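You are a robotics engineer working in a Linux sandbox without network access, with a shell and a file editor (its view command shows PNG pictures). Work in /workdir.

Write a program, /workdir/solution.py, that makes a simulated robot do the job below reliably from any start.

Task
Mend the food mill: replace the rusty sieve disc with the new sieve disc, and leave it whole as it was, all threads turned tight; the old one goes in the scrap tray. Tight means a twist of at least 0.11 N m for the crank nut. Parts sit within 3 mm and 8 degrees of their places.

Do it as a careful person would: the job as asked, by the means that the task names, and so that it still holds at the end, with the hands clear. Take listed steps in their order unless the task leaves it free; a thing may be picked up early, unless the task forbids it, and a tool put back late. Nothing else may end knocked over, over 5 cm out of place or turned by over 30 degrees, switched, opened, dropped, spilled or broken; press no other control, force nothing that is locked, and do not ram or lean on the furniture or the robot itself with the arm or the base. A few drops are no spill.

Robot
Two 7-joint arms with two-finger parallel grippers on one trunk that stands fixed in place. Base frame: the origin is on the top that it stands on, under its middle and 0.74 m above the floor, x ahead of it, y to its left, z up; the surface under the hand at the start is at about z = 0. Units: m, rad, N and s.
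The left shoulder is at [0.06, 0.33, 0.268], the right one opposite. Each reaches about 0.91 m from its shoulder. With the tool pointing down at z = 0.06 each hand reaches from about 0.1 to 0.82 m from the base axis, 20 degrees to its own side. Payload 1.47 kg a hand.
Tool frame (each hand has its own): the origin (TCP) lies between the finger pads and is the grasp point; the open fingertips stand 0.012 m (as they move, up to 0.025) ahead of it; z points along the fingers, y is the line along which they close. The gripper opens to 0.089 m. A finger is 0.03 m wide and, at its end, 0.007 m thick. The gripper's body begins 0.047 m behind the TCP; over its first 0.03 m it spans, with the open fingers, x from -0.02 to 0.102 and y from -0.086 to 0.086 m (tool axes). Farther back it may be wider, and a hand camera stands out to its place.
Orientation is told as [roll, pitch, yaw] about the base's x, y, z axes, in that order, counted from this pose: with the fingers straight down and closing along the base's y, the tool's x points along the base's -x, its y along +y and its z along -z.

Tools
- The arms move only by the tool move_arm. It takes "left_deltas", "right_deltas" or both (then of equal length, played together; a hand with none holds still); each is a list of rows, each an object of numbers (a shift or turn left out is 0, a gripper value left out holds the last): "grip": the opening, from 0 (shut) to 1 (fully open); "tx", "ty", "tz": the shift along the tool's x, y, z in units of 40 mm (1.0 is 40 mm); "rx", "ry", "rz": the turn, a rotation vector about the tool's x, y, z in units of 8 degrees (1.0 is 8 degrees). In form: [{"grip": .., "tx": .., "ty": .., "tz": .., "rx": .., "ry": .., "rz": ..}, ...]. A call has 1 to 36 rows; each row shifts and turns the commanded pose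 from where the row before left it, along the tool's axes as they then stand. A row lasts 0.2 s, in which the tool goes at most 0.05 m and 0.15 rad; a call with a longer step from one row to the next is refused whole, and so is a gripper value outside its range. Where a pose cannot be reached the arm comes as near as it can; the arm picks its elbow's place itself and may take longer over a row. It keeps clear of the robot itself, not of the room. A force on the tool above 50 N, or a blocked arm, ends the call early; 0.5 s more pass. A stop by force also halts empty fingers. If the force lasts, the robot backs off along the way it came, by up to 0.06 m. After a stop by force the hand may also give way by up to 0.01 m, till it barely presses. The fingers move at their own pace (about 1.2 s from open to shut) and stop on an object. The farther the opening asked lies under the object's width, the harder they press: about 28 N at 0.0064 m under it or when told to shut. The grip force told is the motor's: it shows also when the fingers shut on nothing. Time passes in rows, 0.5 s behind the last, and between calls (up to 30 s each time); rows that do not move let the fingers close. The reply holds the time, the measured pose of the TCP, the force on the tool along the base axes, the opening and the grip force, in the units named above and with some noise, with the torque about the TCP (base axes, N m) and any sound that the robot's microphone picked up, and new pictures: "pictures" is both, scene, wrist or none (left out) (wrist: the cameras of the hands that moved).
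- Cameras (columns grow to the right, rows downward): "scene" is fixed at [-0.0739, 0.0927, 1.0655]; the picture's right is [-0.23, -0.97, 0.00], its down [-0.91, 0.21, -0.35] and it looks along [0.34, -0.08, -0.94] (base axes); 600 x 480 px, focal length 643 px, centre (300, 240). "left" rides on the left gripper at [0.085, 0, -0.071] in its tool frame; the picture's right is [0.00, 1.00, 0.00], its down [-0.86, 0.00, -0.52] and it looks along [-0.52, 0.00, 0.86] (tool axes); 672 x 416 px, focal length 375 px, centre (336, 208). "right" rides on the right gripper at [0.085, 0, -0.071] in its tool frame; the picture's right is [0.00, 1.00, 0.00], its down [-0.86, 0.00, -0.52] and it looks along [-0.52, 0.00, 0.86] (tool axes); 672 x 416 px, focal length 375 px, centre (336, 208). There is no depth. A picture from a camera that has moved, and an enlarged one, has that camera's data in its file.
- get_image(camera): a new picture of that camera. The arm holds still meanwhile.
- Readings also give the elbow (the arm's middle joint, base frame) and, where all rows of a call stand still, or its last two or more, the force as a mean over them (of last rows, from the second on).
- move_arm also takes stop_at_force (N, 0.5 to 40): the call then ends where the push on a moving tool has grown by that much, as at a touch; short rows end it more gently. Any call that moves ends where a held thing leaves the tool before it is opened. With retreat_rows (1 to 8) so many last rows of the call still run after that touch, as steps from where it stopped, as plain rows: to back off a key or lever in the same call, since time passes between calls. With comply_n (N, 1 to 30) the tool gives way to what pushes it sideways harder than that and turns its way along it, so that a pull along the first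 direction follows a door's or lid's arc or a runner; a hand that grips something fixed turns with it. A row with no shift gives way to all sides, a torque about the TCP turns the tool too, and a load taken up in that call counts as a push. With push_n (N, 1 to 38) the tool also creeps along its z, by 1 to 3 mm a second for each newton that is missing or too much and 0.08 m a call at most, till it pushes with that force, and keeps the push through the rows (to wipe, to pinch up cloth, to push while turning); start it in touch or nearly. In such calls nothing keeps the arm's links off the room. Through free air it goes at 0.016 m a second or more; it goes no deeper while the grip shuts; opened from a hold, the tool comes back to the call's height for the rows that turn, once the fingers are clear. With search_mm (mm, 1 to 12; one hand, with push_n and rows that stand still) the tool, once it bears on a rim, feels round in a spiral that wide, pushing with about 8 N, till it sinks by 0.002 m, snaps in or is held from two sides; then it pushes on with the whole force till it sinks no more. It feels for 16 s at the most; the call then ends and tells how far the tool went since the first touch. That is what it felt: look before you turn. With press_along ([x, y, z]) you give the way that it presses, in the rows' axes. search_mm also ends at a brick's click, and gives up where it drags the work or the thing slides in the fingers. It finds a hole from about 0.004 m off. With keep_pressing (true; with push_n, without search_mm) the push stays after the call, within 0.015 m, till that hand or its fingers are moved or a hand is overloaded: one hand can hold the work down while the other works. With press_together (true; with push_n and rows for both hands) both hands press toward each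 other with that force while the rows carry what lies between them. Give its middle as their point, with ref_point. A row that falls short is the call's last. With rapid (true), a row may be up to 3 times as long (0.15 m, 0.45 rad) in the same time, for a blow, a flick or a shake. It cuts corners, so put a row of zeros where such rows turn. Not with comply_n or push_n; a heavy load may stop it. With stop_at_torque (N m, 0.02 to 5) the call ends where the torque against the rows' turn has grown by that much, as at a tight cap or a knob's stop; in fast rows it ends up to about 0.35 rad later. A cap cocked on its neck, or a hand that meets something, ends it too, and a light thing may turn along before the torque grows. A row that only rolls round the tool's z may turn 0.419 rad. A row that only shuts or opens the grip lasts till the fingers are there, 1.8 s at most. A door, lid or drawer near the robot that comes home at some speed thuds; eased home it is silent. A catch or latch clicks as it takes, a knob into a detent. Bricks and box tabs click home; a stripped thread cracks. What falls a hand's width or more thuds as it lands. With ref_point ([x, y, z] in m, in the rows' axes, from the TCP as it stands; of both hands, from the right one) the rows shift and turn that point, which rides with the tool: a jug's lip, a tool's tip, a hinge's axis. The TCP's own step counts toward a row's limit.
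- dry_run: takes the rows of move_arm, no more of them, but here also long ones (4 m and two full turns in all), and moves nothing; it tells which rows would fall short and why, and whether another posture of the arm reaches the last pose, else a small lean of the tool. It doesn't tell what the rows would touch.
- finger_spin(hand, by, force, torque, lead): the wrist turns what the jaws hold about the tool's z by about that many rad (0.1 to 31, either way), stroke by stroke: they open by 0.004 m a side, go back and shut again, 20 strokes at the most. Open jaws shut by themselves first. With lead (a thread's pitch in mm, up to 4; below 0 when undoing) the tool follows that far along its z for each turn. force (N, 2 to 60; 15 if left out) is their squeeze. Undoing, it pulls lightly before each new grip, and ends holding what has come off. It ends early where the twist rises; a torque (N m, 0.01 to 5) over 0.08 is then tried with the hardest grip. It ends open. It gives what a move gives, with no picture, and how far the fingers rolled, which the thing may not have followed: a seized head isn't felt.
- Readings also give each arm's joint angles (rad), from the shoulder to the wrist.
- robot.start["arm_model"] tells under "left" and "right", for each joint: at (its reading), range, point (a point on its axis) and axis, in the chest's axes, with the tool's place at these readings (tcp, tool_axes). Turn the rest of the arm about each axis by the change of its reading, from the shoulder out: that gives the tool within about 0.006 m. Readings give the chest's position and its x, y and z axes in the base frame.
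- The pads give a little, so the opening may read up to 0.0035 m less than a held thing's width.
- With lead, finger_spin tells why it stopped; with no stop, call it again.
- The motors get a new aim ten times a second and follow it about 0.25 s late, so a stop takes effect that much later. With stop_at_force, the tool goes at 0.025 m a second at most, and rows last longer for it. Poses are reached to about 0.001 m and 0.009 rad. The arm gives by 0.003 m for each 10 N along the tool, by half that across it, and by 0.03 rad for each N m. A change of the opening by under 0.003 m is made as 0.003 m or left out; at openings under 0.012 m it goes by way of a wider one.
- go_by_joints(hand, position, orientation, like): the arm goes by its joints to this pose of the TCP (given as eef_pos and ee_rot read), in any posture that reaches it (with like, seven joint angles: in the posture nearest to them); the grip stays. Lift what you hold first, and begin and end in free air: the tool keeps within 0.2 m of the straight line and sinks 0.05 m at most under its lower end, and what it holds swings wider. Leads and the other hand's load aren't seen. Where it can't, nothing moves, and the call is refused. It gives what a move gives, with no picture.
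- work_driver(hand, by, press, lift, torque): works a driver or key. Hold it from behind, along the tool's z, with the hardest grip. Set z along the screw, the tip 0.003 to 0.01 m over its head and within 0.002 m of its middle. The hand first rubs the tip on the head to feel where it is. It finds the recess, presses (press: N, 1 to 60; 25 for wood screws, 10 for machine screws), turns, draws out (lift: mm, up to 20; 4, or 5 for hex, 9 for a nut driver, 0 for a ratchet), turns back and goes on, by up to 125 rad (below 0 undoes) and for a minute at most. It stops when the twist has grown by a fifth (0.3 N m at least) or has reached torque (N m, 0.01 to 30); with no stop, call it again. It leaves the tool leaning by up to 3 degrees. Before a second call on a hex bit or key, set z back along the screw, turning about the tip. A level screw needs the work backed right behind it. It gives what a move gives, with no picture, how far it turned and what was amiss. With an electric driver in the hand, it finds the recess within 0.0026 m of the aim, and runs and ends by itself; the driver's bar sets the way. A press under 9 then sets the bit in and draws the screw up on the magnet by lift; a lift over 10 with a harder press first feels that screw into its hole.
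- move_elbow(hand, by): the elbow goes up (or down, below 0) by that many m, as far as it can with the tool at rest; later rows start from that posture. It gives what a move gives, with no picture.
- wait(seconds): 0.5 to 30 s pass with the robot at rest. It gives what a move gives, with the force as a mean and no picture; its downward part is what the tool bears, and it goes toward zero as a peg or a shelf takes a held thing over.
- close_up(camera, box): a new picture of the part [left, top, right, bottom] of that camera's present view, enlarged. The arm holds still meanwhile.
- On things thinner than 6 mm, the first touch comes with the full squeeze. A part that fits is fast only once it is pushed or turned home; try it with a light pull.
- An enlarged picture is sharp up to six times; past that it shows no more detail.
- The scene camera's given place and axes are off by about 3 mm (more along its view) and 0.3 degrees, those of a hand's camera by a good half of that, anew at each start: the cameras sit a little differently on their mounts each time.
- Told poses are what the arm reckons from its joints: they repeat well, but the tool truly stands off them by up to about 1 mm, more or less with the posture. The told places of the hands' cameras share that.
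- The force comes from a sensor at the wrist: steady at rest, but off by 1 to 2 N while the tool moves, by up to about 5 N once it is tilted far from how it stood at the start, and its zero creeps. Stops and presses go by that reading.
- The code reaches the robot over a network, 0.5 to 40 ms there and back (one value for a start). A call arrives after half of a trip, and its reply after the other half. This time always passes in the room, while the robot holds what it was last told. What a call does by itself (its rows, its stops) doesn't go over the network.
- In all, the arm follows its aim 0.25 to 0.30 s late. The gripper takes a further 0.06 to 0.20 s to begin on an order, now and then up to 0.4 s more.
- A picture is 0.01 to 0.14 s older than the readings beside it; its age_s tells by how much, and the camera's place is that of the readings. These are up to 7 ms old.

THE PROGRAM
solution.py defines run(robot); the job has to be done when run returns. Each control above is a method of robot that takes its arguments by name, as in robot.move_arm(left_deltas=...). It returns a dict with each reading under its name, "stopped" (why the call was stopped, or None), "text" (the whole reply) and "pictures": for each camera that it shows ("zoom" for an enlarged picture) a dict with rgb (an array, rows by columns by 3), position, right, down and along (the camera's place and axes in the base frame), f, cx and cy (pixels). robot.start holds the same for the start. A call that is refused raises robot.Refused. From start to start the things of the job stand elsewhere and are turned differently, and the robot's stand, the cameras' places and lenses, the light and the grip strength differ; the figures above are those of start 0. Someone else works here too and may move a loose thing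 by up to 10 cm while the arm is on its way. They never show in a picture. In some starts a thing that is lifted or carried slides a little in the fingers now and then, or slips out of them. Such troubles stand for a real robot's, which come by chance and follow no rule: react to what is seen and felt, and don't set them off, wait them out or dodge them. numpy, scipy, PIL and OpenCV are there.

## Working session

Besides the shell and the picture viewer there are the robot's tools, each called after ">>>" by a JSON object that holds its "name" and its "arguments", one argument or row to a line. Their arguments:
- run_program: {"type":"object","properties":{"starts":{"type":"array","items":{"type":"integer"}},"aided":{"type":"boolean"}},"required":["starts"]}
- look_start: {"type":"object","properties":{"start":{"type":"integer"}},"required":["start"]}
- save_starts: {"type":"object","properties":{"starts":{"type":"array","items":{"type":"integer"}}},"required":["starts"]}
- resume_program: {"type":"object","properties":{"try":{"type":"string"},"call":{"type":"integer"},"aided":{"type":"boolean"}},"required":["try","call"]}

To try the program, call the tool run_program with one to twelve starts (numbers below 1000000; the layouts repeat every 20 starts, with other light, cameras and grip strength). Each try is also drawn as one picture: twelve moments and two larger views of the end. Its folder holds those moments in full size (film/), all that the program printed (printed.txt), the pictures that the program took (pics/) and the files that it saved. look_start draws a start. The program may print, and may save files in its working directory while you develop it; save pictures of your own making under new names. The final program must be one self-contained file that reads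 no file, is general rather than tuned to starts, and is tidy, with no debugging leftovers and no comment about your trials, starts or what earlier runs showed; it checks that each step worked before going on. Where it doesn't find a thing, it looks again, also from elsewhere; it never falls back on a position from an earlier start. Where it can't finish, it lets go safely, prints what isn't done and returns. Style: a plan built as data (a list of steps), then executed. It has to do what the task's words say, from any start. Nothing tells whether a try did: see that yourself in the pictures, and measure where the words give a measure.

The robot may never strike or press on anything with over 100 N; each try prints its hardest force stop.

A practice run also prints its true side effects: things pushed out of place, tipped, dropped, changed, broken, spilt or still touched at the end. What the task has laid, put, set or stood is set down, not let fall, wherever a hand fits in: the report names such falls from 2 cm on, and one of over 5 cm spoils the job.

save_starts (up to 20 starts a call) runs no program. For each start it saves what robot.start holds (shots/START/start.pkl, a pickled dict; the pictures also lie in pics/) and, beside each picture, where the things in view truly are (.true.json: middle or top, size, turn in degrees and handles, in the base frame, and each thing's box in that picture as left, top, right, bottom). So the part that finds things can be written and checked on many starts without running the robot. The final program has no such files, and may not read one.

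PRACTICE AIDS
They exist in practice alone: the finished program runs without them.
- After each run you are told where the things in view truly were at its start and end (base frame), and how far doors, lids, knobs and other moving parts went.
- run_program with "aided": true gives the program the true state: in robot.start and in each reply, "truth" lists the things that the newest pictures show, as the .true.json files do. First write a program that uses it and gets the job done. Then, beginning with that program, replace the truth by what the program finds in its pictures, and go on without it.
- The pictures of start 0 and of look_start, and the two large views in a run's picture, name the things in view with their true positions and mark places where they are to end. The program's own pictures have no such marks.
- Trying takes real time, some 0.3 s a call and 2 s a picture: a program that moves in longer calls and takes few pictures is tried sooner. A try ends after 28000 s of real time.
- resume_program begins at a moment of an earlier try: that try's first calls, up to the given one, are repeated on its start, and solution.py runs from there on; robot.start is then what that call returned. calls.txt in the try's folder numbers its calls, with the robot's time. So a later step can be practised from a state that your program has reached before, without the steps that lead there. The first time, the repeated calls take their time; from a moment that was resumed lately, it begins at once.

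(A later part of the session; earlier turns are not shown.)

View /workdir/m0.png

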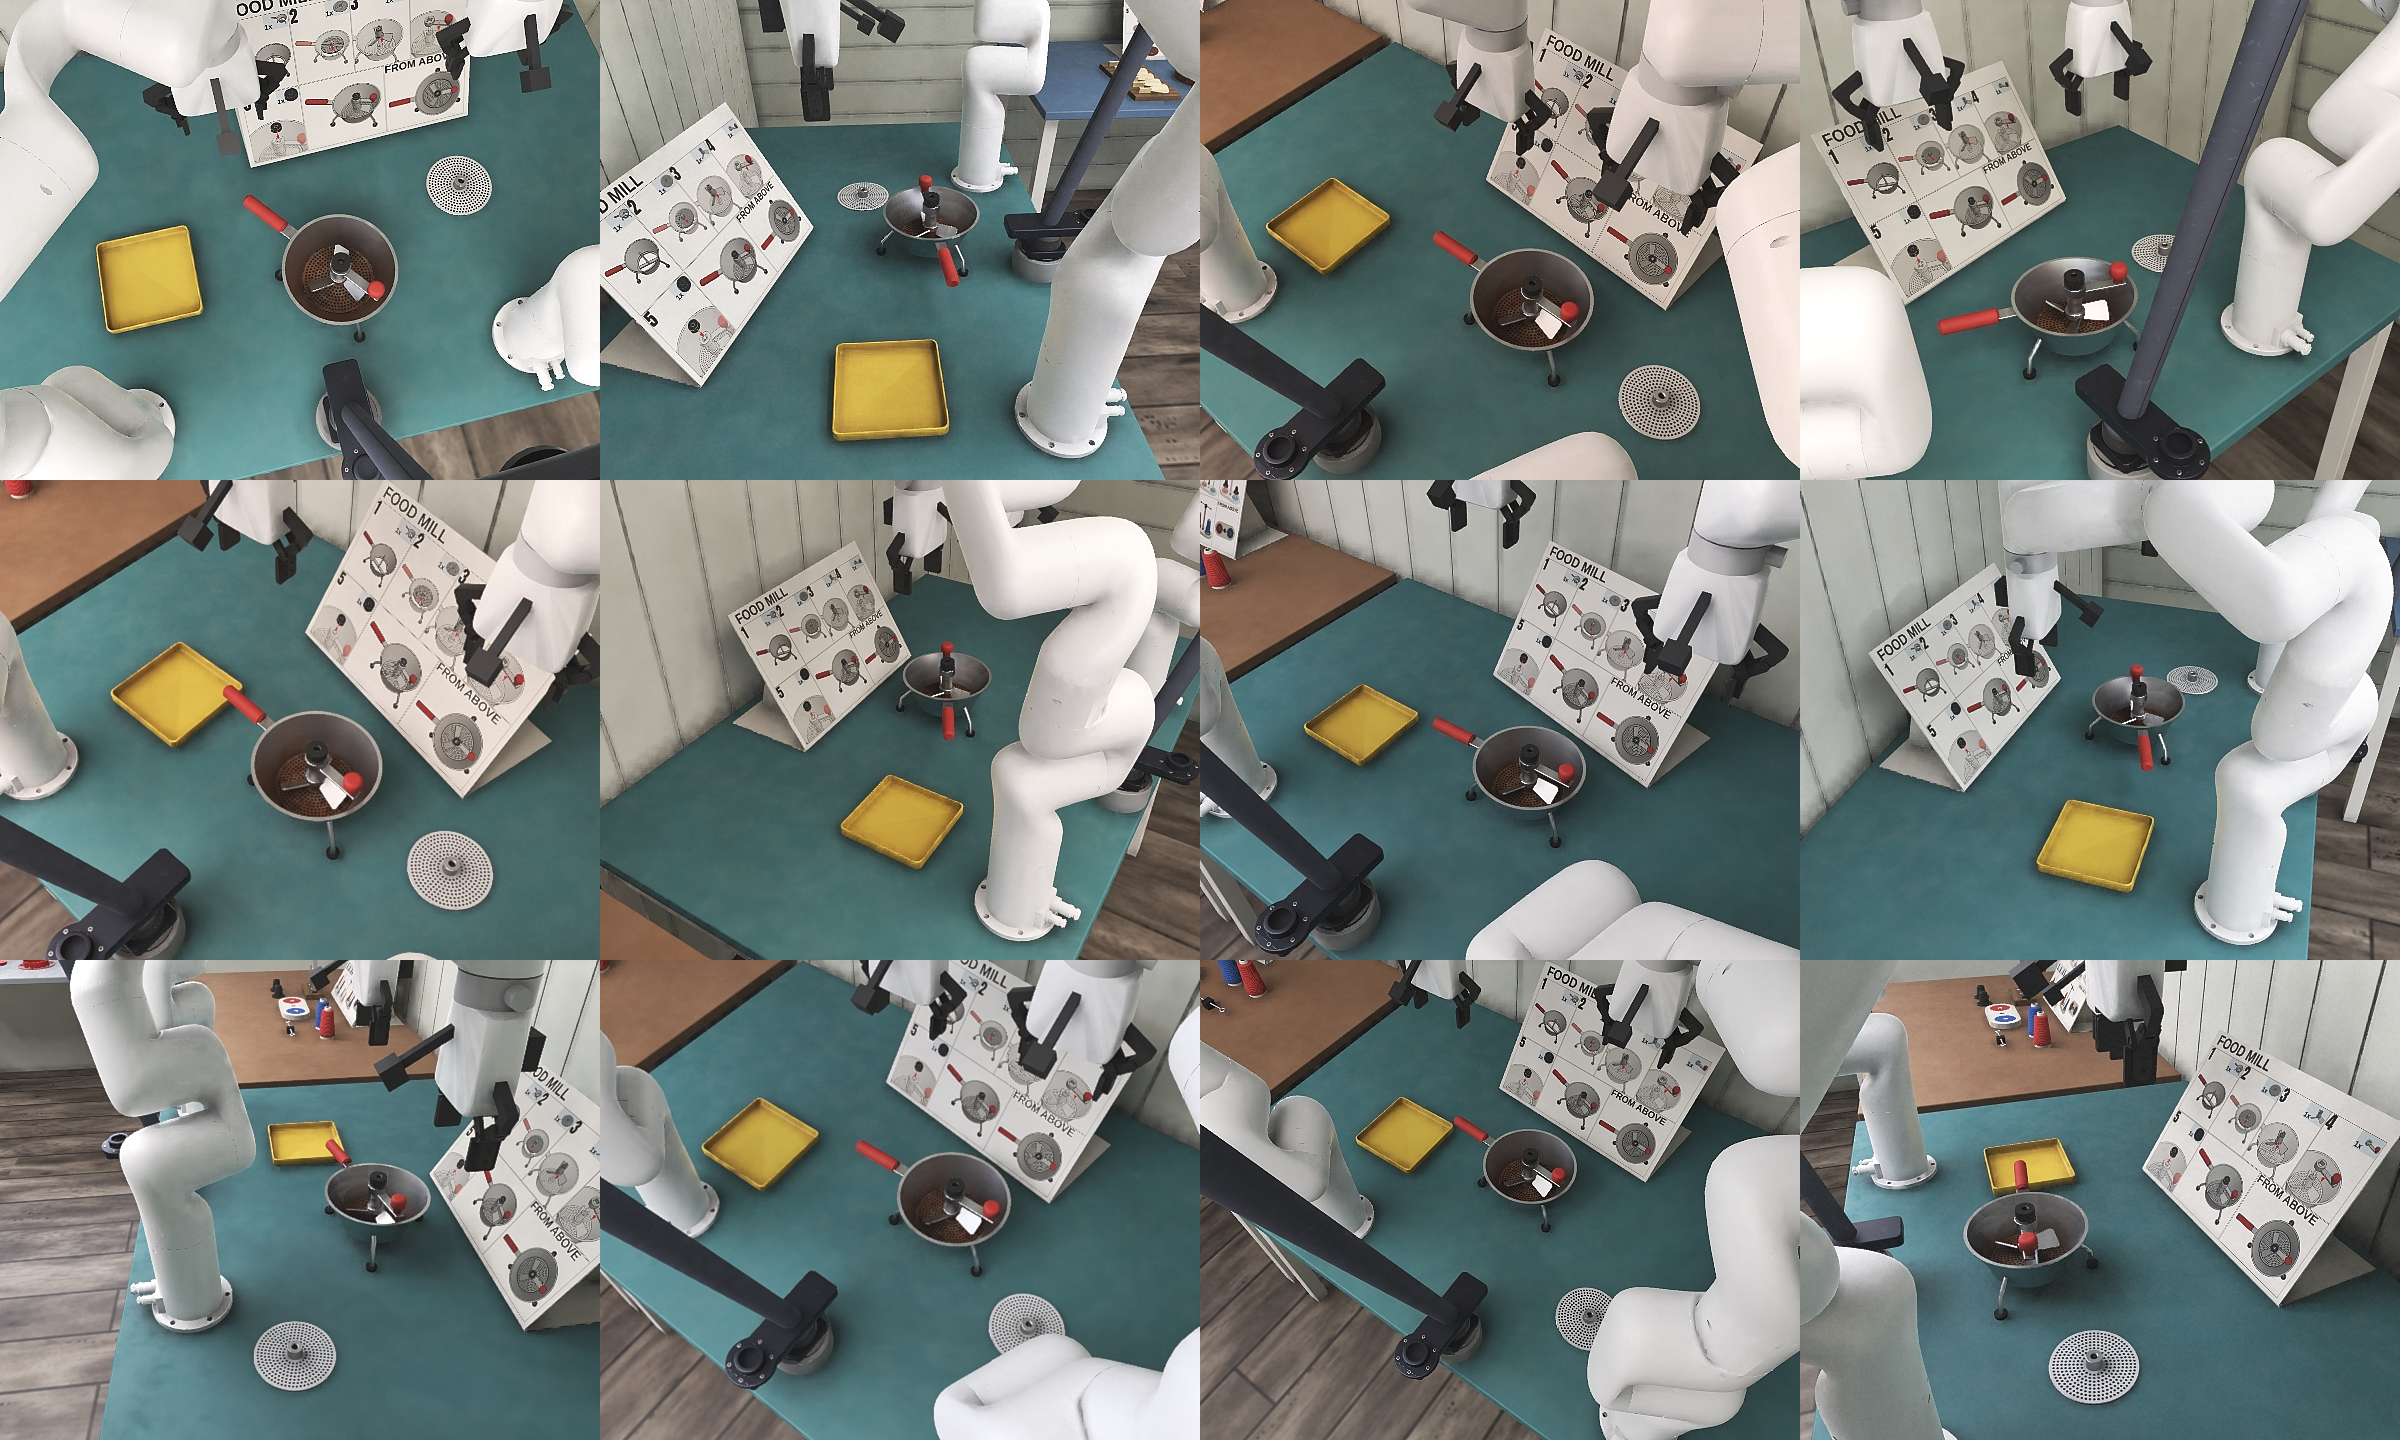

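View /workdir/m1.png

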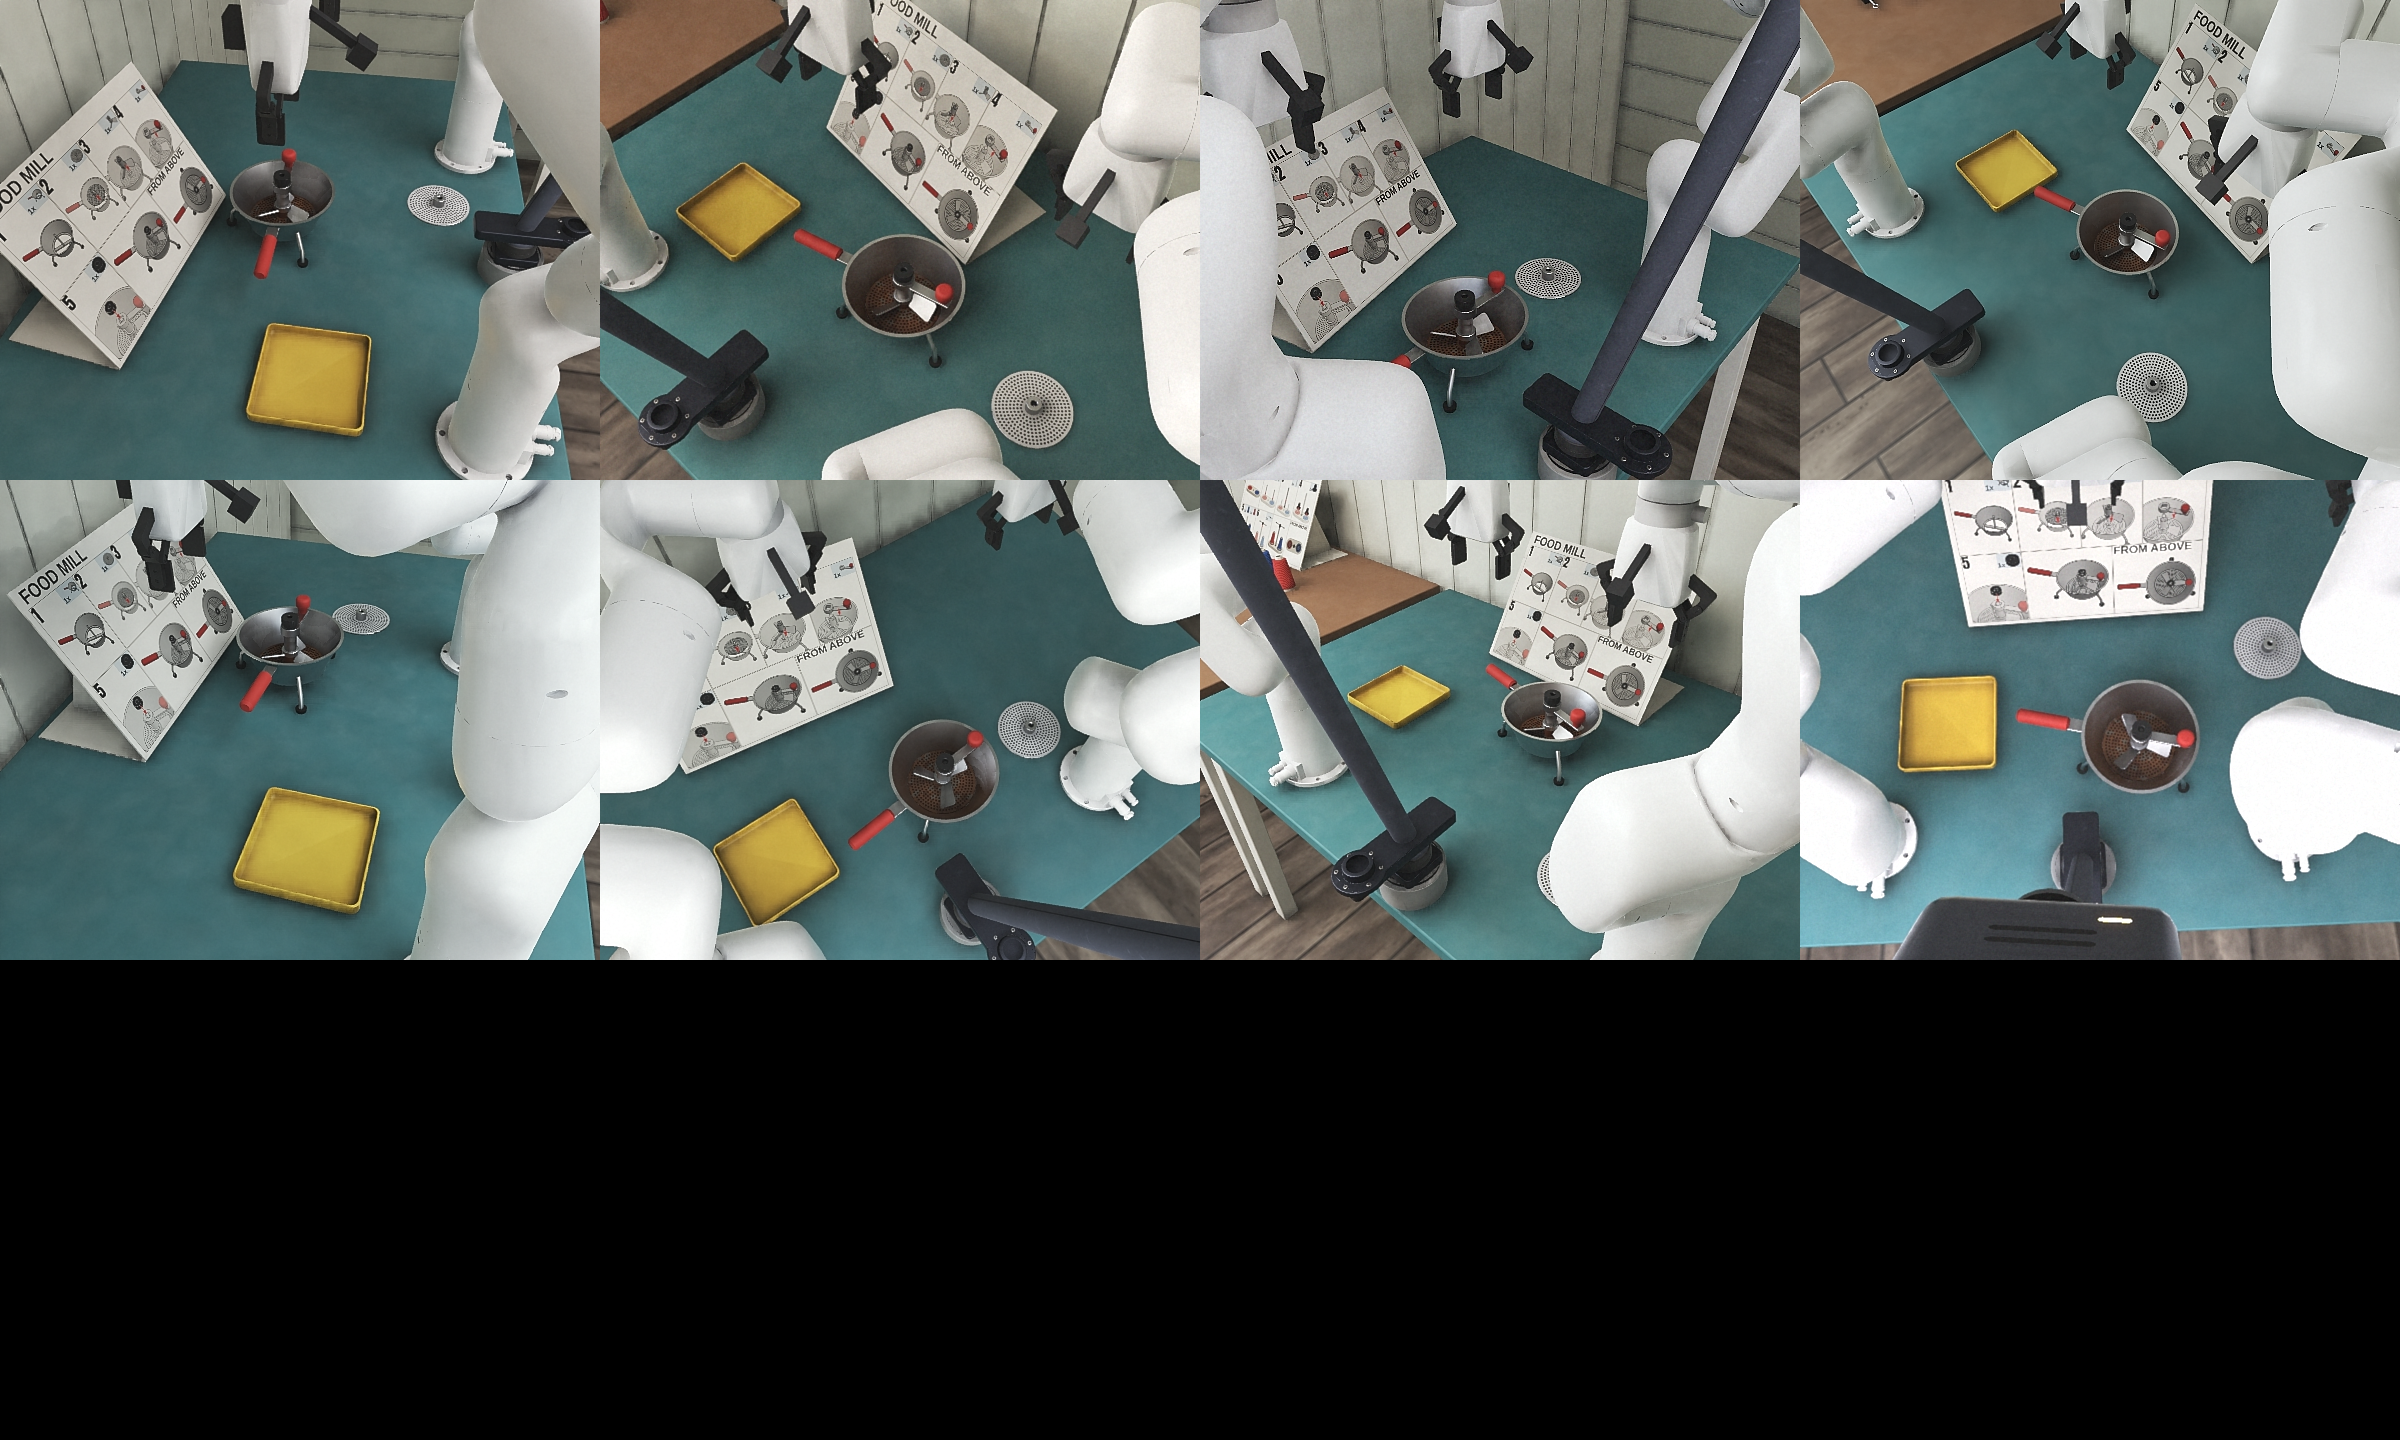

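```bash
cd /workdir; cat > lib0.py <<'E'
import numpy as np, cv2, json
from scipy.spatial.transform import Rotation as Rot
R0=np.diag([-1.,1.,-1.])
def rmat(rpy): return Rot.from_euler('xyz',rpy).as_matrix()@R0
class Bot:
    def __init__(s,robot):
        s.r=robot; s.last=robot.start; s.n=0
    def pose(s,h):
        return np.array(s.last[h+'_eef_pos']),rmat(s.last[h+'_ee_rot'])
    def call(s,name,**kw):
        o=getattr(s.r,name)(**kw)
        if 'right_eef_pos' in o: s.last=o
        return o
    def rows(s,p0,Ra,p1,Rb,step=0.04,rs=0.13):
        rv=Rot.from_matrix(Ra.T@Rb).as_rotvec()
        n=max(1,int(np.ceil(max(np.linalg.norm(p1-p0)/step,np.linalg.norm(rv)/rs))))
        out=[];R=Ra
        for i in range(n):
            d=R.T@(p1-p0)/n/0.04; r=rv/n/np.radians(8)
            out.append(dict(tx=d[0],ty=d[1],tz=d[2],rx=r[0],ry=r[1],rz=r[2]))
            R=R@Rot.from_rotvec(rv/n).as_matrix()
        return [{k:float(v) for k,v in x.items()} for x in out]
    def go(s,h,p,R=None,grip=None,step=0.04,rs=0.13,**kw):
        p0,Ra=s.pose(h)
        if R is None: R=Ra
        rows=s.rows(p0,Ra,np.array(p,float),R,step,rs)
        if grip is not None: rows[0]['grip']=grip
        for i in range(0,len(rows),36):
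            o=s.call('move_arm',**{h+'_deltas':rows[i:i+36]},**kw)
            if o['stopped']: break
        p1,R1=s.pose(h)
        print('go',h,np.round(p,4),'->',p1,s.last[h+'_ee_rot'],'F',s.last[h+'_force'],'open',s.last[h+'_opening'],'stop',o['stopped'])
        return o
    def grip(s,h,w):
        o=s.call('move_arm',**{h+'_deltas':[dict(grip=float(np.clip(w/0.0888,0,1)))]})
        print('grip',h,w,o[h+'_opening'],o[h+'_finger_force'],o[h+'_force'])
        return o
def truth(o,name):
    for t in (o['truth']['things'] if isinstance(o['truth'],dict) else o['truth']):
        if t['name']==name: return t
E
cat lib0.py > solution.py; cat >> solution.py <<'E'
def run(robot):
    b=Bot(robot)
    print(robot.start['truth'])
    c=np.array(truth(robot.start,'crank nut')['centre'])
    o=b.call('close_up',camera='scene',box=[0,100,220,390]); print(o['text']); print({k:v for k,v in o['pictures']['zoom'].items() if k!='rgb'}, o['pictures']['zoom']['rgb'].shape)
    b.go('left',[0.3,0.3,0.34])
    # leaflet
    b.go('right',[0.40,0.0,0.36],rmat([0,-0.5,0]))
    o=b.call('get_image',camera='right'); print(o['text'])
    for box in ([0,0,336,208],[336,0,672,208],[0,208,336,416],[336,208,672,416],[168,104,504,312]):
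        b.call('close_up',camera='right',box=box)
    b.go('right',[c[0]+0.02,c[1],0.26],rmat([0,0,0]))
    b.call('get_image',camera='right')
    b.go('right',[c[0],c[1],0.17],rmat([0,0,0]))
    b.call('get_image',camera='right')
    b.go('right',[c[0],c[1],0.17],rmat([0,0,1.57]))
    o=b.call('get_image',camera='right')
    print(o['truth'])
    b.call('close_up',camera='right',box=[224,100,448,300])
E
```

```text
(no output)
```

>>> {"name": "run_program", "arguments": {
  "starts": [12],
  "aided": true
}}

```text
start 12: the program ran to its end; ended at 11 s after 16 calls; force stops 0; side effects: none; picture: runs/002_start12/film.png
truly, at the start (base frame, m): food mill bowl middle [0.407, 0.007, 0.059], turned -90.0 degrees; sieve disc middle [0.116, -0.158, 0.01], turned -53.0 degrees; mill paddle middle [0.399, -0.053, 0.07], turned -90.0 degrees; mill crank middle [0.399, -0.077, 0.11], turned -90.0 degrees; crank nut middle [0.399, -0.044, 0.117], turned -90.0 degrees; rusty sieve disc middle [0.399, -0.044, 0.042], turned -90.0 degrees; scrap tray inside top [0.3, 0.27, 0.004], turned -90.0 degrees; scrap tray middle [0.3, 0.27, 0.01], turned -90.0 degrees; leaflet middle [0.649, 0.078, 0.133], turned -97.0 degrees
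truly, at the end (base frame, m): food mill bowl middle [0.407, 0.007, 0.059], turned -90.0 degrees; sieve disc middle [0.116, -0.158, 0.01], turned -53.0 degrees; mill paddle middle [0.399, -0.053, 0.07], turned -90.0 degrees; mill crank middle [0.399, -0.077, 0.11], turned -90.0 degrees; crank nut middle [0.399, -0.044, 0.117], turned -90.0 degrees; rusty sieve disc middle [0.399, -0.044, 0.042], turned -90.0 degrees; scrap tray inside top [0.3, 0.27, 0.004], turned -90.0 degrees; leaflet middle [0.649, 0.078, 0.133], turned -97.0 degrees; scrap tray middle [0.3, 0.27, 0.01], turned -90.0 degrees
, 0.052]}, {'name': 'scrap tray inside', 'top': [0.3, 0.27, 0.004], 'size': [0.15, 0.15], 'yaw': -90.0}, {'name': 'scrap tray', 'centre': [0.3, 0.27, 0.01], 'size': [0.16, 0.16, 0.02], 'yaw': -90.0, 'tilt': 0, 'foot_top_z': [0.0, 0.02]}, {'name': 'leaflet', 'centre': [0.649, 0.078, 0.133], 'size': [0.42, 0.193, 0.265], 'yaw': -97.0, 'tilt': 0, 'foot_top_z': [0.0, 0.265]}]
1.66 times; it has an f, cx and cy of its own
{'position': array([0.2382, 0.7495, 0.7427]), 'right': array([-0.9872, -0.1596,  0.    ]), 'down': array([-0.1105,  0.6833, -0.7217]), 'along': array([ 0.1152, -0.7124, -0.6922]), 'f': 982.1, 'cx': 496.6, 'cy': 231.7, 'age_s': 0.066} (480, 600, 3)
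go left [0.3  0.3  0.34] -> [0.3003 0.2998 0.3402] [0.0, 0.0, 0.002] F [0.1, -0.2, 0.1] open 0.0887 stop None
go right [0.4  0.   0.36] -> [0.4002 0.0005 0.3599] [-0.004, -0.497, -0.003] F [0.3, -0.1, 0.2] open 0.0887 stop None
taken
go right [ 0.419 -0.044  0.26 ] -> [ 0.4196 -0.0434  0.261 ] [0.005, -0.005, 0.005] F [-0.1, -0.3, -0.1] open 0.0887 stop None
go right [ 0.399 -0.044  0.17 ] -> [ 0.3985 -0.0454  0.1689] [0.0, 0.005, -0.005] F [-0.1, 0.3, 0.0] open 0.0887 stop None
go right [ 0.399 -0.044  0.17 ] -> [ 0.3995 -0.0433  0.1704] [0.0, -0.007, 1.557] F [0.2, 0.4, -0.1] open 0.0887 stop None
[{'name': 'food mill bowl', 'centre': [0.407, 0.007, 0.059], 'size': [0.292, 0.2, 0.118], 'yaw': -90.0, 'tilt': 0, 'foot_top_z': [0.0, 0.119]}, {'name': 'sieve disc', 'centre': [0.116, -0.158, 0.01], 'size': [0.119, 0.119, 0.02], 'yaw': -53.0, 'tilt': 0, 'foot_top_z': [0.0, 0.02]}, {'name': 'mill paddle', 'centre': [0.399, -0.053, 0.07], 'size': [0.088, 0.099, 0.068], 'yaw': -90.0, 'tilt': 0, 'foot_top_z': [0.036, 0.104]}, {'name': 'mill crank', 'centre': [0.399, -0.077, 0.11], 'size': [0.096, 0.033, 0.034], 'yaw': -90.0, 'tilt': 1, 'foot_top_z': [0.092, 0.129]}, {'name': 'crank nut', 'centre': [0.399, -0.044, 0.117], 'size': [0.03, 0.03, 0.017], 'yaw': -90.0, 'tilt': 0, 'foot_top_z': [0.109, 0.126]}, {'name': 'rusty sieve disc', 'centre': [0.399, -0.044, 0.042], 'size': [0.119, 0.119, 0.02], 'yaw': -90.0, 'tilt': 0, 'foot_top_z': [0.032, 0.052]}, {'name': 'scrap tray inside', 'top': [0.3, 0.27, 0.004], 'size': [0.15, 0.15], 'yaw': -90.0}, {'name': 'leaflet', 'centre': [0.649, 0.078, 0.133], 'size': [0.42, 0.193, 0.265], 'yaw': -97.0, 'tilt': 0, 'foot_top_z': [0.0, 0.265]}, {'name': 'scrap tray', 'centre': [0.3, 0.27, 0.01], 'size': [0.16, 0.16, 0.02], 'yaw': -90.0, 'tilt': 0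, 'foot_top_z': [0.0, 0.02]}]
```

```bash
cd /workdir; ls -R runs/002_start12; cat runs/002_start12/calls.txt; cat runs/002_start12/pics/*zoom*.json
```

```text
runs/002_start12:
calls.txt
film
film.png
pics
printed.txt
solution.py

runs/002_start12/film:
00_0s.png
01_0s.png
02_0s.png
03_6s.png
04_6s.png
05_6s.png
06_6s.png
07_6s.png
08_6s.png
09_11s.png
10_11s.png
11_11s.png

runs/002_start12/pics:
000_left.json
000_left.png
000_right.json
000_right.png
000_scene.json
000_scene.png
001_zoom.json
001_zoom.png
004_right.json
004_right.png
005_zoom.json
005_zoom.png
006_zoom.json
006_zoom.png
007_zoom.json
007_zoom.png
008_zoom.json
008_zoom.png
009_zoom.json
009_zoom.png
011_right.json
011_right.png
014_right.json
014_right.png
016_right.json
016_right.png
017_zoom.json
017_zoom.png
1 0.0 s close_up
2 1.7 s move_arm
3 3.5 s move_arm
4 3.5 s get_image
5 3.5 s close_up
6 3.5 s close_up
7 3.6 s close_up
8 3.6 s close_up
9 3.6 s close_up
10 5.0 s move_arm
11 5.0 s get_image
12 6.3 s move_arm
13 6.3 s get_image
14 11.0 s move_arm
15 11.0 s get_image
16 11.0 s close_up
{"position": [0.2382, 0.7495, 0.7427], "right": [-0.9872, -0.1596, 0.0], "down": [-0.1105, 0.6833, -0.7217], "along": [0.1152, -0.7124, -0.6922], "f": 982.1, "cx": 496.6, "cy": 231.7, "age_s": 0.066}{"position": [0.292, 0.0011, 0.3805], "right": [0.0041, 1.0, -0.0021], "down": [0.5037, -0.0002, 0.8639], "along": [0.8639, -0.0046, -0.5037], "f": 750.0, "cx": 672.0, "cy": 416.0, "age_s": 0.037}{"position": [0.292, 0.001, 0.3804], "right": [0.0039, 1.0, -0.0022], "down": [0.5038, -0.0001, 0.8638], "along": [0.8638, -0.0045, -0.5037], "f": 750.0, "cx": 0.0, "cy": 416.0, "age_s": 0.057}{"position": [0.292, 0.0008, 0.3802], "right": [0.0039, 1.0, -0.0019], "down": [0.5036, -0.0004, 0.8639], "along": [0.8639, -0.0043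, -0.5036], "f": 750.0, "cx": 672.0, "cy": 0.0, "age_s": 0.054}{"position": [0.292, 0.0007, 0.3802], "right": [0.0038, 1.0, -0.0017], "down": [0.5035, -0.0005, 0.864], "along": [0.864, -0.0041, -0.5035], "f": 750.0, "cx": 0.0, "cy": 0.0, "age_s": 0.051}{"position": [0.292, 0.0007, 0.3802], "right": [0.0037, 1.0, -0.0013], "down": [0.5032, -0.0008, 0.8641], "along": [0.8641, -0.0038, -0.5032], "f": 750.0, "cx": 336.0, "cy": 208.0, "age_s": 0.047}{"position": [0.3986, -0.1287, 0.2399], "right": [-0.9999, 0.0136, -0.001], "down": [0.0111, 0.8536, 0.5208], "along": [0.0079, 0.5207, -0.8537], "f": 780.0, "cx": 336.0, "cy": 224.6, "age_s": 0.054}
```

```bash
cd /workdir; python3 -c "
from PIL import Image
p='runs/002_start12/pics/'
W=Image.new('RGB',(1344,832))
for i,n in enumerate(['005','006','007','008']): W.paste(Image.open(p+n+'_zoom.png'),((i%2)*672,(i//2)*416))
W.rotate(180).save('a.png')
W=Image.new('RGB',(1344,832))
for i,n in enumerate(['011_right','014_right','016_right','017_zoom']): W.paste(Image.open(p+n+'.png'),((i%2)*672,(i//2)*416))
W.save('b.png')
"
```

```text
(no output)
```

View /workdir/a.png

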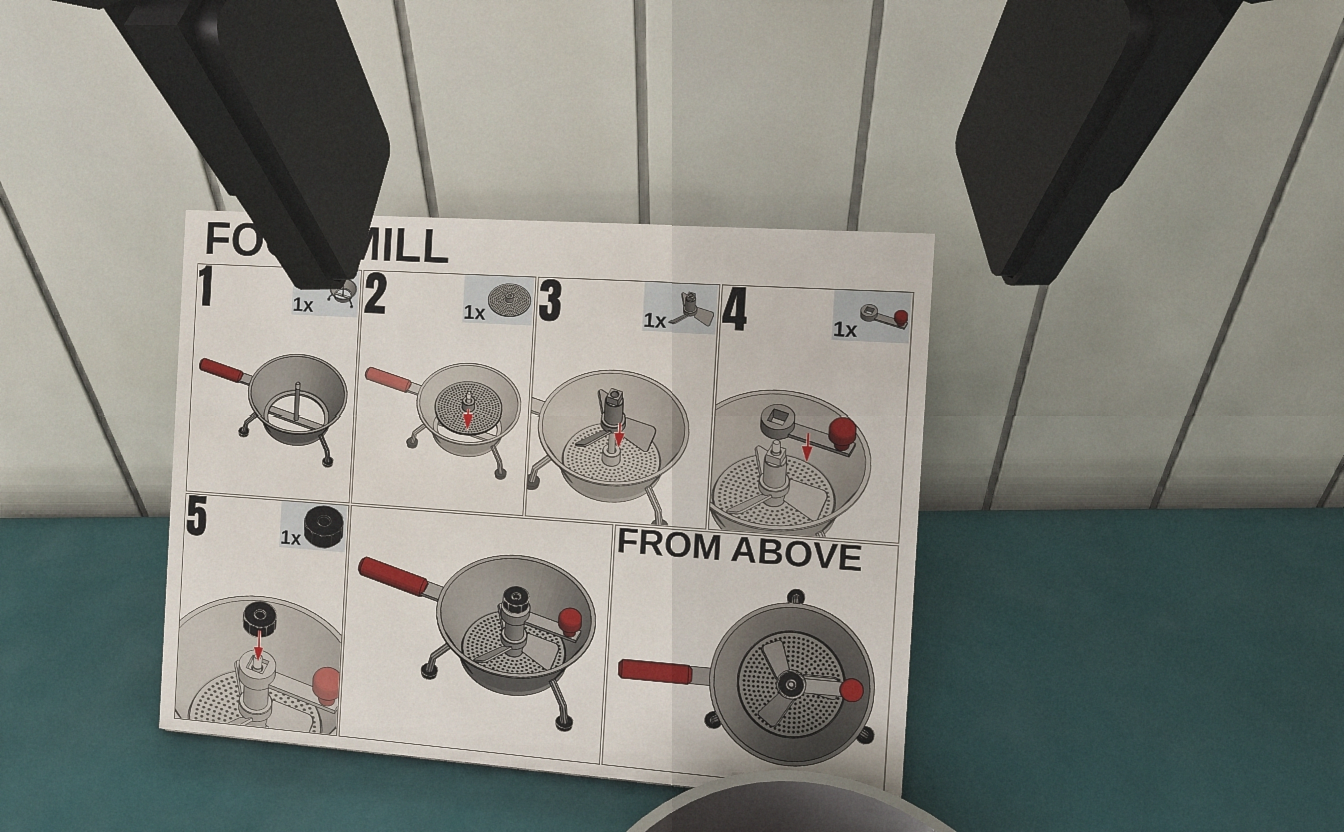

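View /workdir/b.png

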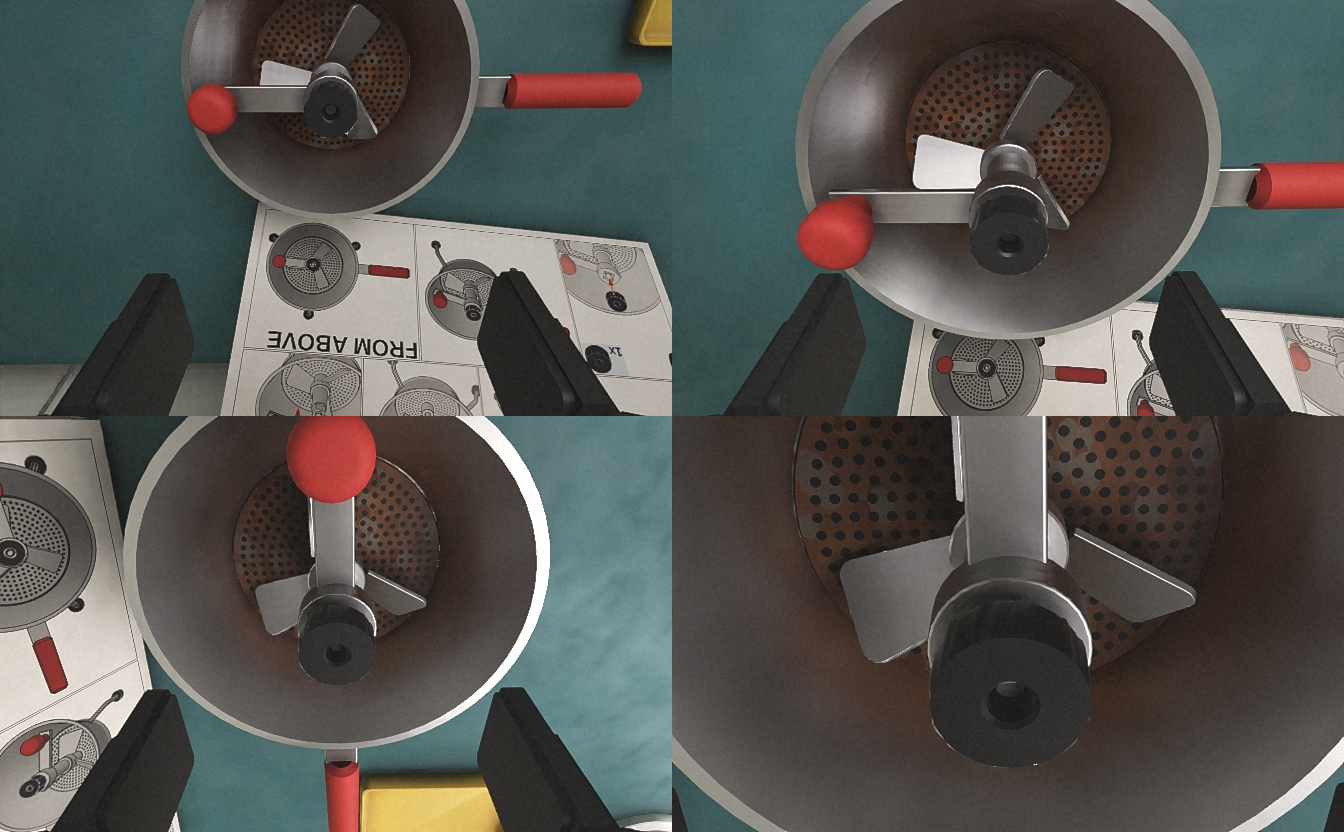

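```bash
cd /workdir; cat lib0.py > solution.py; cat >> solution.py <<'E'
def show(o):
    t=o.get('truth') or []
    for x in t:
        if x['name'] in('food mill bowl','crank nut','mill crank','mill paddle'): print('    ',x['name'],x['centre'],x['yaw'],x['tilt'])
def run(robot):
    b=Bot(robot)
    c=np.array(truth(robot.start,'crank nut')['centre'])
    b.go('left',[0.3,0.3,0.34])
    b.go('right',[c[0],c[1],0.19],rmat([0,0,0]),grip=0.55)
    for i in range(4):
        o=b.call('wait',seconds=0.5); print(o['right_eef_pos'],o['right_ee_rot'])
    b.go('right',[c[0],c[1],0.19],rmat([0,0,0]))
    for i in range(2):
        o=b.call('wait',seconds=0.5); print(o['right_eef_pos'],o['right_ee_rot'])
    b.call('get_image',camera='right')
    b.go('right',[c[0],c[1],0.137],rmat([0,0,0]),step=0.01,stop_at_force=5)
    b.call('get_image',camera='right')
    for k in range(3):
        o=b.call('finger_spin',hand='right',by=-12.0,force=30,lead=-1.5,torque=0.4)
        print(o['text']); print([k for k in o])
        o=b.call('get_image',camera='right'); show(o)
        if b.last['right_finger_force']>5: break
E
```

```text
(no output)
```

>>> {"name": "run_program", "arguments": {
  "starts": [9],
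  "aided": true
}}

```text
start 9: the program ran to its end; ended at 207 s after 18 calls; force stops 0; side effects: none; picture: runs/003_start9/film.png
truly, at the start (base frame, m): food mill bowl middle [0.321, -0.017, 0.059], turned -90.0 degrees; sieve disc middle [0.227, -0.27, 0.01], turned -167.0 degrees; mill paddle middle [0.313, -0.077, 0.07], turned -90.0 degrees; mill crank middle [0.313, -0.1, 0.11], turned -90.0 degrees; crank nut middle [0.313, -0.068, 0.117], turned -90.0 degrees; rusty sieve disc middle [0.313, -0.068, 0.042], turned -90.0 degrees; scrap tray inside top [0.25, 0.32, 0.004], turned -90.0 degrees; leaflet middle [0.585, 0.006, 0.133], turned -99.0 degrees; scrap tray middle [0.25, 0.32, 0.01], turned -90.0 degrees
truly, at the end (base frame, m): food mill bowl middle [0.321, -0.017, 0.059], turned -90.0 degrees; sieve disc middle [0.227, -0.27, 0.01], turned -167.0 degrees; mill paddle middle [0.312, -0.077, 0.07], turned -86.0 degrees; mill crank middle [0.315, -0.103, 0.106], turned -87.0 degrees; crank nut middle [0.313, -0.069, 0.124], turned 172.0 degrees; rusty sieve disc middle [0.313, -0.069, 0.042], turned -90.0 degrees; scrap tray inside top [0.25, 0.32, 0.004], turned -90.0 degrees; leaflet middle [0.585, 0.006, 0.133], turned -99.0 degrees; scrap tray middle [0.25, 0.32, 0.01], turned -90.0 degrees
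.0681, 0.1427]
right_ee_rot: [-0.004, -0.012, -1.129]
right_force: [0.0, -0.5, 0.2]
right_mean force: [0.0, -0.48, -0.06]
right_wrist_torque: [0.08, 0.01, 0.0]
right_opening: 0.0448
right_finger_force: 0.0
right_joint angles: [0.621, -0.23, 0.185, 2.541, 0.042, 0.833, -1.237]
right_elbow: [0.041, -0.332, 0.565]
chest position: [-0.0001, 0.0, 0.268]
chest axes: [[1.0, 0.0, 0.0], [0.0, 1.0, 0.0], [0.0, 0.0, 1.0]]
fingers rolled: -12.008
strokes: 5
['stopped', 'text', 't', 'left_eef_pos', 'left_ee_rot', 'left_force', 'left_mean force', 'left_wrist_torque', 'left_opening', 'left_finger_force', 'left_joint angles', 'left_elbow', 'right_eef_pos', 'right_ee_rot', 'right_force', 'right_mean force', 'right_wrist_torque', 'right_opening', 'right_finger_force', 'right_joint angles', 'right_elbow', 'chest position', 'chest axes', 'fingers rolled', 'strokes', 'truth', 'pictures']
     food mill bowl [0.321, -0.017, 0.059] -90.0 0
     mill paddle [0.312, -0.077, 0.07] -87.0 1
     mill crank [0.314, -0.102, 0.106] -87.0 12
     crank nut [0.313, -0.068, 0.122] -155.0 0
t: 206.7
left_eef_pos: [0.2997, 0.2996, 0.34]
left_ee_rot: [0.0, 0.0, 0.0]
left_force: [0.0, 0.0, -0.1]
left_mean force: [-0.16, -0.07, -0.07]
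left_wrist_torque: [0.01, -0.01, -0.01]
left_opening: 0.0888
left_finger_force: 0.1
left_joint angles: [0.55, -0.852, -0.251, 2.372, -0.188, 1.604, -2.765]
left_elbow: [-0.0921, 0.4392, 0.4989]
right_eef_pos: [0.313, -0.0681, 0.145]
right_ee_rot: [0.007, -0.01, -1.69]
right_force: [0.2, -0.3, 0.0]
right_mean force: [0.22, -0.23, 0.02]
right_wrist_torque: [0.04, 0.04, 0.0]
right_opening: 0.0448
right_finger_force: 0.1
right_joint angles: [0.534, -0.243, 0.271, 2.541, 0.07, 0.84, -0.7]
right_elbow: [0.035, -0.329, 0.565]
chest position: [-0.0001, 0.0, 0.268]
chest axes: [[1.0, 0.0, 0.0], [0.0, 1.0, 0.0], [0.0, 0.0, 1.0]]
fingers rolled: -12.008
strokes: 6
['stopped', 'text', 't', 'left_eef_pos', 'left_ee_rot', 'left_force', 'left_mean force', 'left_wrist_torque', 'left_opening', 'left_finger_force', 'left_joint angles', 'left_elbow', 'right_eef_pos', 'right_ee_rot', 'right_force', 'right_mean force', 'right_wrist_torque', 'right_opening', 'right_finger_force', 'right_joint angles', 'right_elbow', 'chest position', 'chest axes', 'fingers rolled', 'strokes', 'truth', 'pictures']
     food mill bowl [0.321, -0.017, 0.059] -90.0 0
     mill paddle [0.312, -0.077, 0.07] -86.0 1
     mill crank [0.315, -0.103, 0.106] -87.0 16
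     crank nut [0.313, -0.069, 0.124] 172.0 0
```

```bash
cd /workdir; d=$(ls -d runs/* | tail -1); cat $d/printed.txt | grep -v '^left_\|chest\|elbow'; cat $d/calls.txt
```

```text
go left [0.3  0.3  0.34] -> [0.2997 0.2996 0.3401] [0.0, 0.0, 0.002] F [0.0, -0.3, 0.1] open 0.0888 stop None
go right [ 0.313 -0.068  0.19 ] -> [ 0.313  -0.0682  0.1892] [-0.003, 0.002, -0.002] F [-0.4, -0.1, -0.5] open 0.0488 stop None
[0.3128, -0.0679, 0.1896] [0.0, 0.0, 0.0]
[0.3128, -0.0679, 0.1896] [0.0, 0.0, 0.0]
[0.3128, -0.0679, 0.1896] [0.0, 0.0, 0.0]
[0.3128, -0.0679, 0.1896] [0.0, 0.0, 0.0]
go right [ 0.313 -0.068  0.19 ] -> [ 0.3131 -0.0678  0.1907] [0.0, 0.0, 0.0] F [-0.1, -0.4, 0.3] open 0.0488 stop None
[0.313, -0.0678, 0.1906] [0.0, 0.0, 0.0]
[0.313, -0.0678, 0.1906] [0.0, 0.0, 0.0]
go right [ 0.313 -0.068  0.137] -> [ 0.3139 -0.0682  0.1366] [0.0, 0.0, 0.0] F [0.0, -0.1, 0.0] open 0.0488 stop None
t: 76.2
right_eef_pos: [0.3135, -0.0681, 0.1397]
right_ee_rot: [-0.008, 0.002, -0.569]
right_force: [0.0, -0.2, 0.1]
right_mean force: [0.03, -0.16, 0.1]
right_wrist_torque: [0.03, 0.0, 0.0]
right_opening: 0.0448
right_finger_force: 0.2
right_joint angles: [0.785, -0.218, 0.017, 2.543, 0.003, 0.824, -1.775]
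fingers rolled: -12.008
strokes: 5
     food mill bowl [0.321, -0.017, 0.059] -90.0 0
     mill paddle [0.312, -0.077, 0.07] -87.0 0
     mill crank [0.314, -0.101, 0.108] -86.0 7
     crank nut [0.313, -0.068, 0.119] -123.0 0
t: 140.6
right_eef_pos: [0.3128, -0.0681, 0.1427]
right_ee_rot: [-0.004, -0.012, -1.129]
right_force: [0.0, -0.5, 0.2]
right_mean force: [0.0, -0.48, -0.06]
right_wrist_torque: [0.08, 0.01, 0.0]
right_opening: 0.0448
right_finger_force: 0.0
right_joint angles: [0.621, -0.23, 0.185, 2.541, 0.042, 0.833, -1.237]
fingers rolled: -12.008
strokes: 5
     food mill bowl [0.321, -0.017, 0.059] -90.0 0
     mill paddle [0.312, -0.077, 0.07] -87.0 1
     mill crank [0.314, -0.102, 0.106] -87.0 12
     crank nut [0.313, -0.068, 0.122] -155.0 0
t: 206.7
right_eef_pos: [0.313, -0.0681, 0.145]
right_ee_rot: [0.007, -0.01, -1.69]
right_force: [0.2, -0.3, 0.0]
right_mean force: [0.22, -0.23, 0.02]
right_wrist_torque: [0.04, 0.04, 0.0]
right_opening: 0.0448
right_finger_force: 0.1
right_joint angles: [0.534, -0.243, 0.271, 2.541, 0.07, 0.84, -0.7]
fingers rolled: -12.008
strokes: 6
     food mill bowl [0.321, -0.017, 0.059] -90.0 0
     mill paddle [0.312, -0.077, 0.07] -86.0 1
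     mill crank [0.315, -0.103, 0.106] -87.0 16
     crank nut [0.313, -0.069, 0.124] 172.0 0
1 1.9 s move_arm
2 3.7 s move_arm
3 4.8 s wait
4 5.8 s wait
5 6.8 s wait
6 7.8 s wait
7 8.6 s move_arm
8 9.7 s wait
9 10.7 s wait
10 10.7 s get_image
11 13.5 s move_arm
12 13.5 s get_image
13 76.2 s finger_spin
14 76.2 s get_image
15 140.6 s finger_spin
16 140.6 s get_image
17 206.7 s finger_spin
18 206.7 s get_image
```

```bash
cd /workdir; cat >> lib0.py <<'E'
def show(o,names=('food mill bowl','crank nut','mill crank','mill paddle')):
    t=o.get('truth') or []
    for x in t:
        if x['name'] in names: print('    ',x['name'],x['centre'],x['yaw'],x['tilt'],x['foot_top_z'])
def brief(o,h='right'):
    print(' | '.join(l for l in o['text'].split('\n') if not l.startswith(('left_' if h=='right' else 'right_','chest')) and 'elbow' not in l))
E
cat lib0.py > solution.py; cat >> solution.py <<'E'
def run(robot):
    b=Bot(robot)
    for k in range(3):
        o=b.call('finger_spin',hand='right',by=-12.0,force=30,lead=-1.25,torque=0.4)
        brief(o)
        o=b.call('get_image',camera='right'); show(o)
        if b.last['right_finger_force']>5: break
    p,R=b.pose('right')
    b.go('right',p+[0,0,0.04],step=0.01)
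    o=b.call('get_image',camera='right'); show(o)
    b.call('close_up',camera='right',box=[168,150,504,358])
E
```

```text
(no output)
```

>>> {"name": "resume_program", "arguments": {
  "try": "003_start9",
  "call": 18,
  "aided": true
}}

```text
start 9: the program ran to its end; ended at 217 s after 5 calls; force stops 0; side effects: mill nut is still touched; picture: runs/004_start9/film.png
truly, at the start (base frame, m): food mill bowl middle [0.321, -0.017, 0.059], turned -90.0 degrees; sieve disc middle [0.227, -0.27, 0.01], turned -167.0 degrees; mill paddle middle [0.313, -0.077, 0.07], turned -90.0 degrees; mill crank middle [0.313, -0.1, 0.11], turned -90.0 degrees; crank nut middle [0.313, -0.068, 0.117], turned -90.0 degrees; rusty sieve disc middle [0.313, -0.068, 0.042], turned -90.0 degrees; scrap tray inside top [0.25, 0.32, 0.004], turned -90.0 degrees; leaflet middle [0.585, 0.006, 0.133], turned -99.0 degrees; scrap tray middle [0.25, 0.32, 0.01], turned -90.0 degrees
truly, at the end (base frame, m): food mill bowl middle [0.321, -0.017, 0.059], turned -90.0 degrees; sieve disc middle [0.227, -0.27, 0.01], turned -167.0 degrees; mill paddle middle [0.312, -0.077, 0.07], turned -87.0 degrees; mill crank middle [0.314, -0.103, 0.104], turned -87.0 degrees; crank nut middle [0.312, -0.069, 0.17], turned -68.0 degrees; rusty sieve disc middle [0.313, -0.069, 0.042], turned -90.0 degrees; scrap tray inside top [0.25, 0.32, 0.004], turned -90.0 degrees; leaflet middle [0.585, 0.006, 0.133], turned -99.0 degrees; scrap tray middle [0.25, 0.32, 0.01], turned -90.0 degrees
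t: 215.2 | right_eef_pos: [0.3125, -0.0681, 0.1504] | right_ee_rot: [-0.014, -0.005, 0.407] | right_force: [0.1, 0.0, 0.1] | right_wrist_torque: [0.0, 0.02, 0.0] | right_opening: 0.03 | right_finger_force: 27.8 | right_joint angles: [0.777, -0.246, 0.033, 2.538, -0.007, 0.852, -2.733] | fingers rolled: -2.094 | strokes: 2 | stopped: it has come off its thread and is still held
     food mill bowl [0.321, -0.017, 0.059] -90.0 0 [0.0, 0.119]
     mill paddle [0.312, -0.077, 0.07] -86.0 1 [0.035, 0.105]
     mill crank [0.314, -0.103, 0.104] -87.0 18 [0.073, 0.136]
     crank nut [0.313, -0.068, 0.13] -68.0 1 [0.121, 0.138]
go right [ 0.3125 -0.0681  0.1904] -> [ 0.3121 -0.0685  0.1905] [-0.012, -0.003, 0.407] F [0.1, -0.1, -0.2] open 0.03 stop None
     food mill bowl [0.321, -0.017, 0.059] -90.0 0 [0.0, 0.119]
     mill paddle [0.312, -0.077, 0.07] -87.0 1 [0.035, 0.105]
     mill crank [0.314, -0.103, 0.104] -87.0 18 [0.073, 0.136]
     crank nut [0.312, -0.069, 0.17] -68.0 1 [0.161, 0.178]
```

```bash
cd /workdir; d=$(ls -d runs/* | tail -1); ls $d/pics; cat > mont.py <<'E'
import sys,glob
from PIL import Image
out=sys.argv[1]; cols=int(sys.argv[2]); sc=float(sys.argv[3]); fs=sys.argv[4:]
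ims=[Image.open(f).convert('RGB') for f in fs]
ims=[i.resize((int(i.width*sc),int(i.height*sc)),Image.LANCZOS) for i in ims]
w=max(i.width for i in ims);h=max(i.height for i in ims)
W=Image.new('RGB',(w*cols,h*((len(ims)+cols-1)//cols)))
for k,i in enumerate(ims): W.paste(i,((k%cols)*w,(k//cols)*h))
W.save(out)
E
python3 mont.py a.png 2 1 $(ls $d/pics/*.png | tail -2)
```

```text
024_right.json
024_right.png
026_right.json
026_right.png
028_right.json
028_right.png
029_zoom.json
029_zoom.png
```

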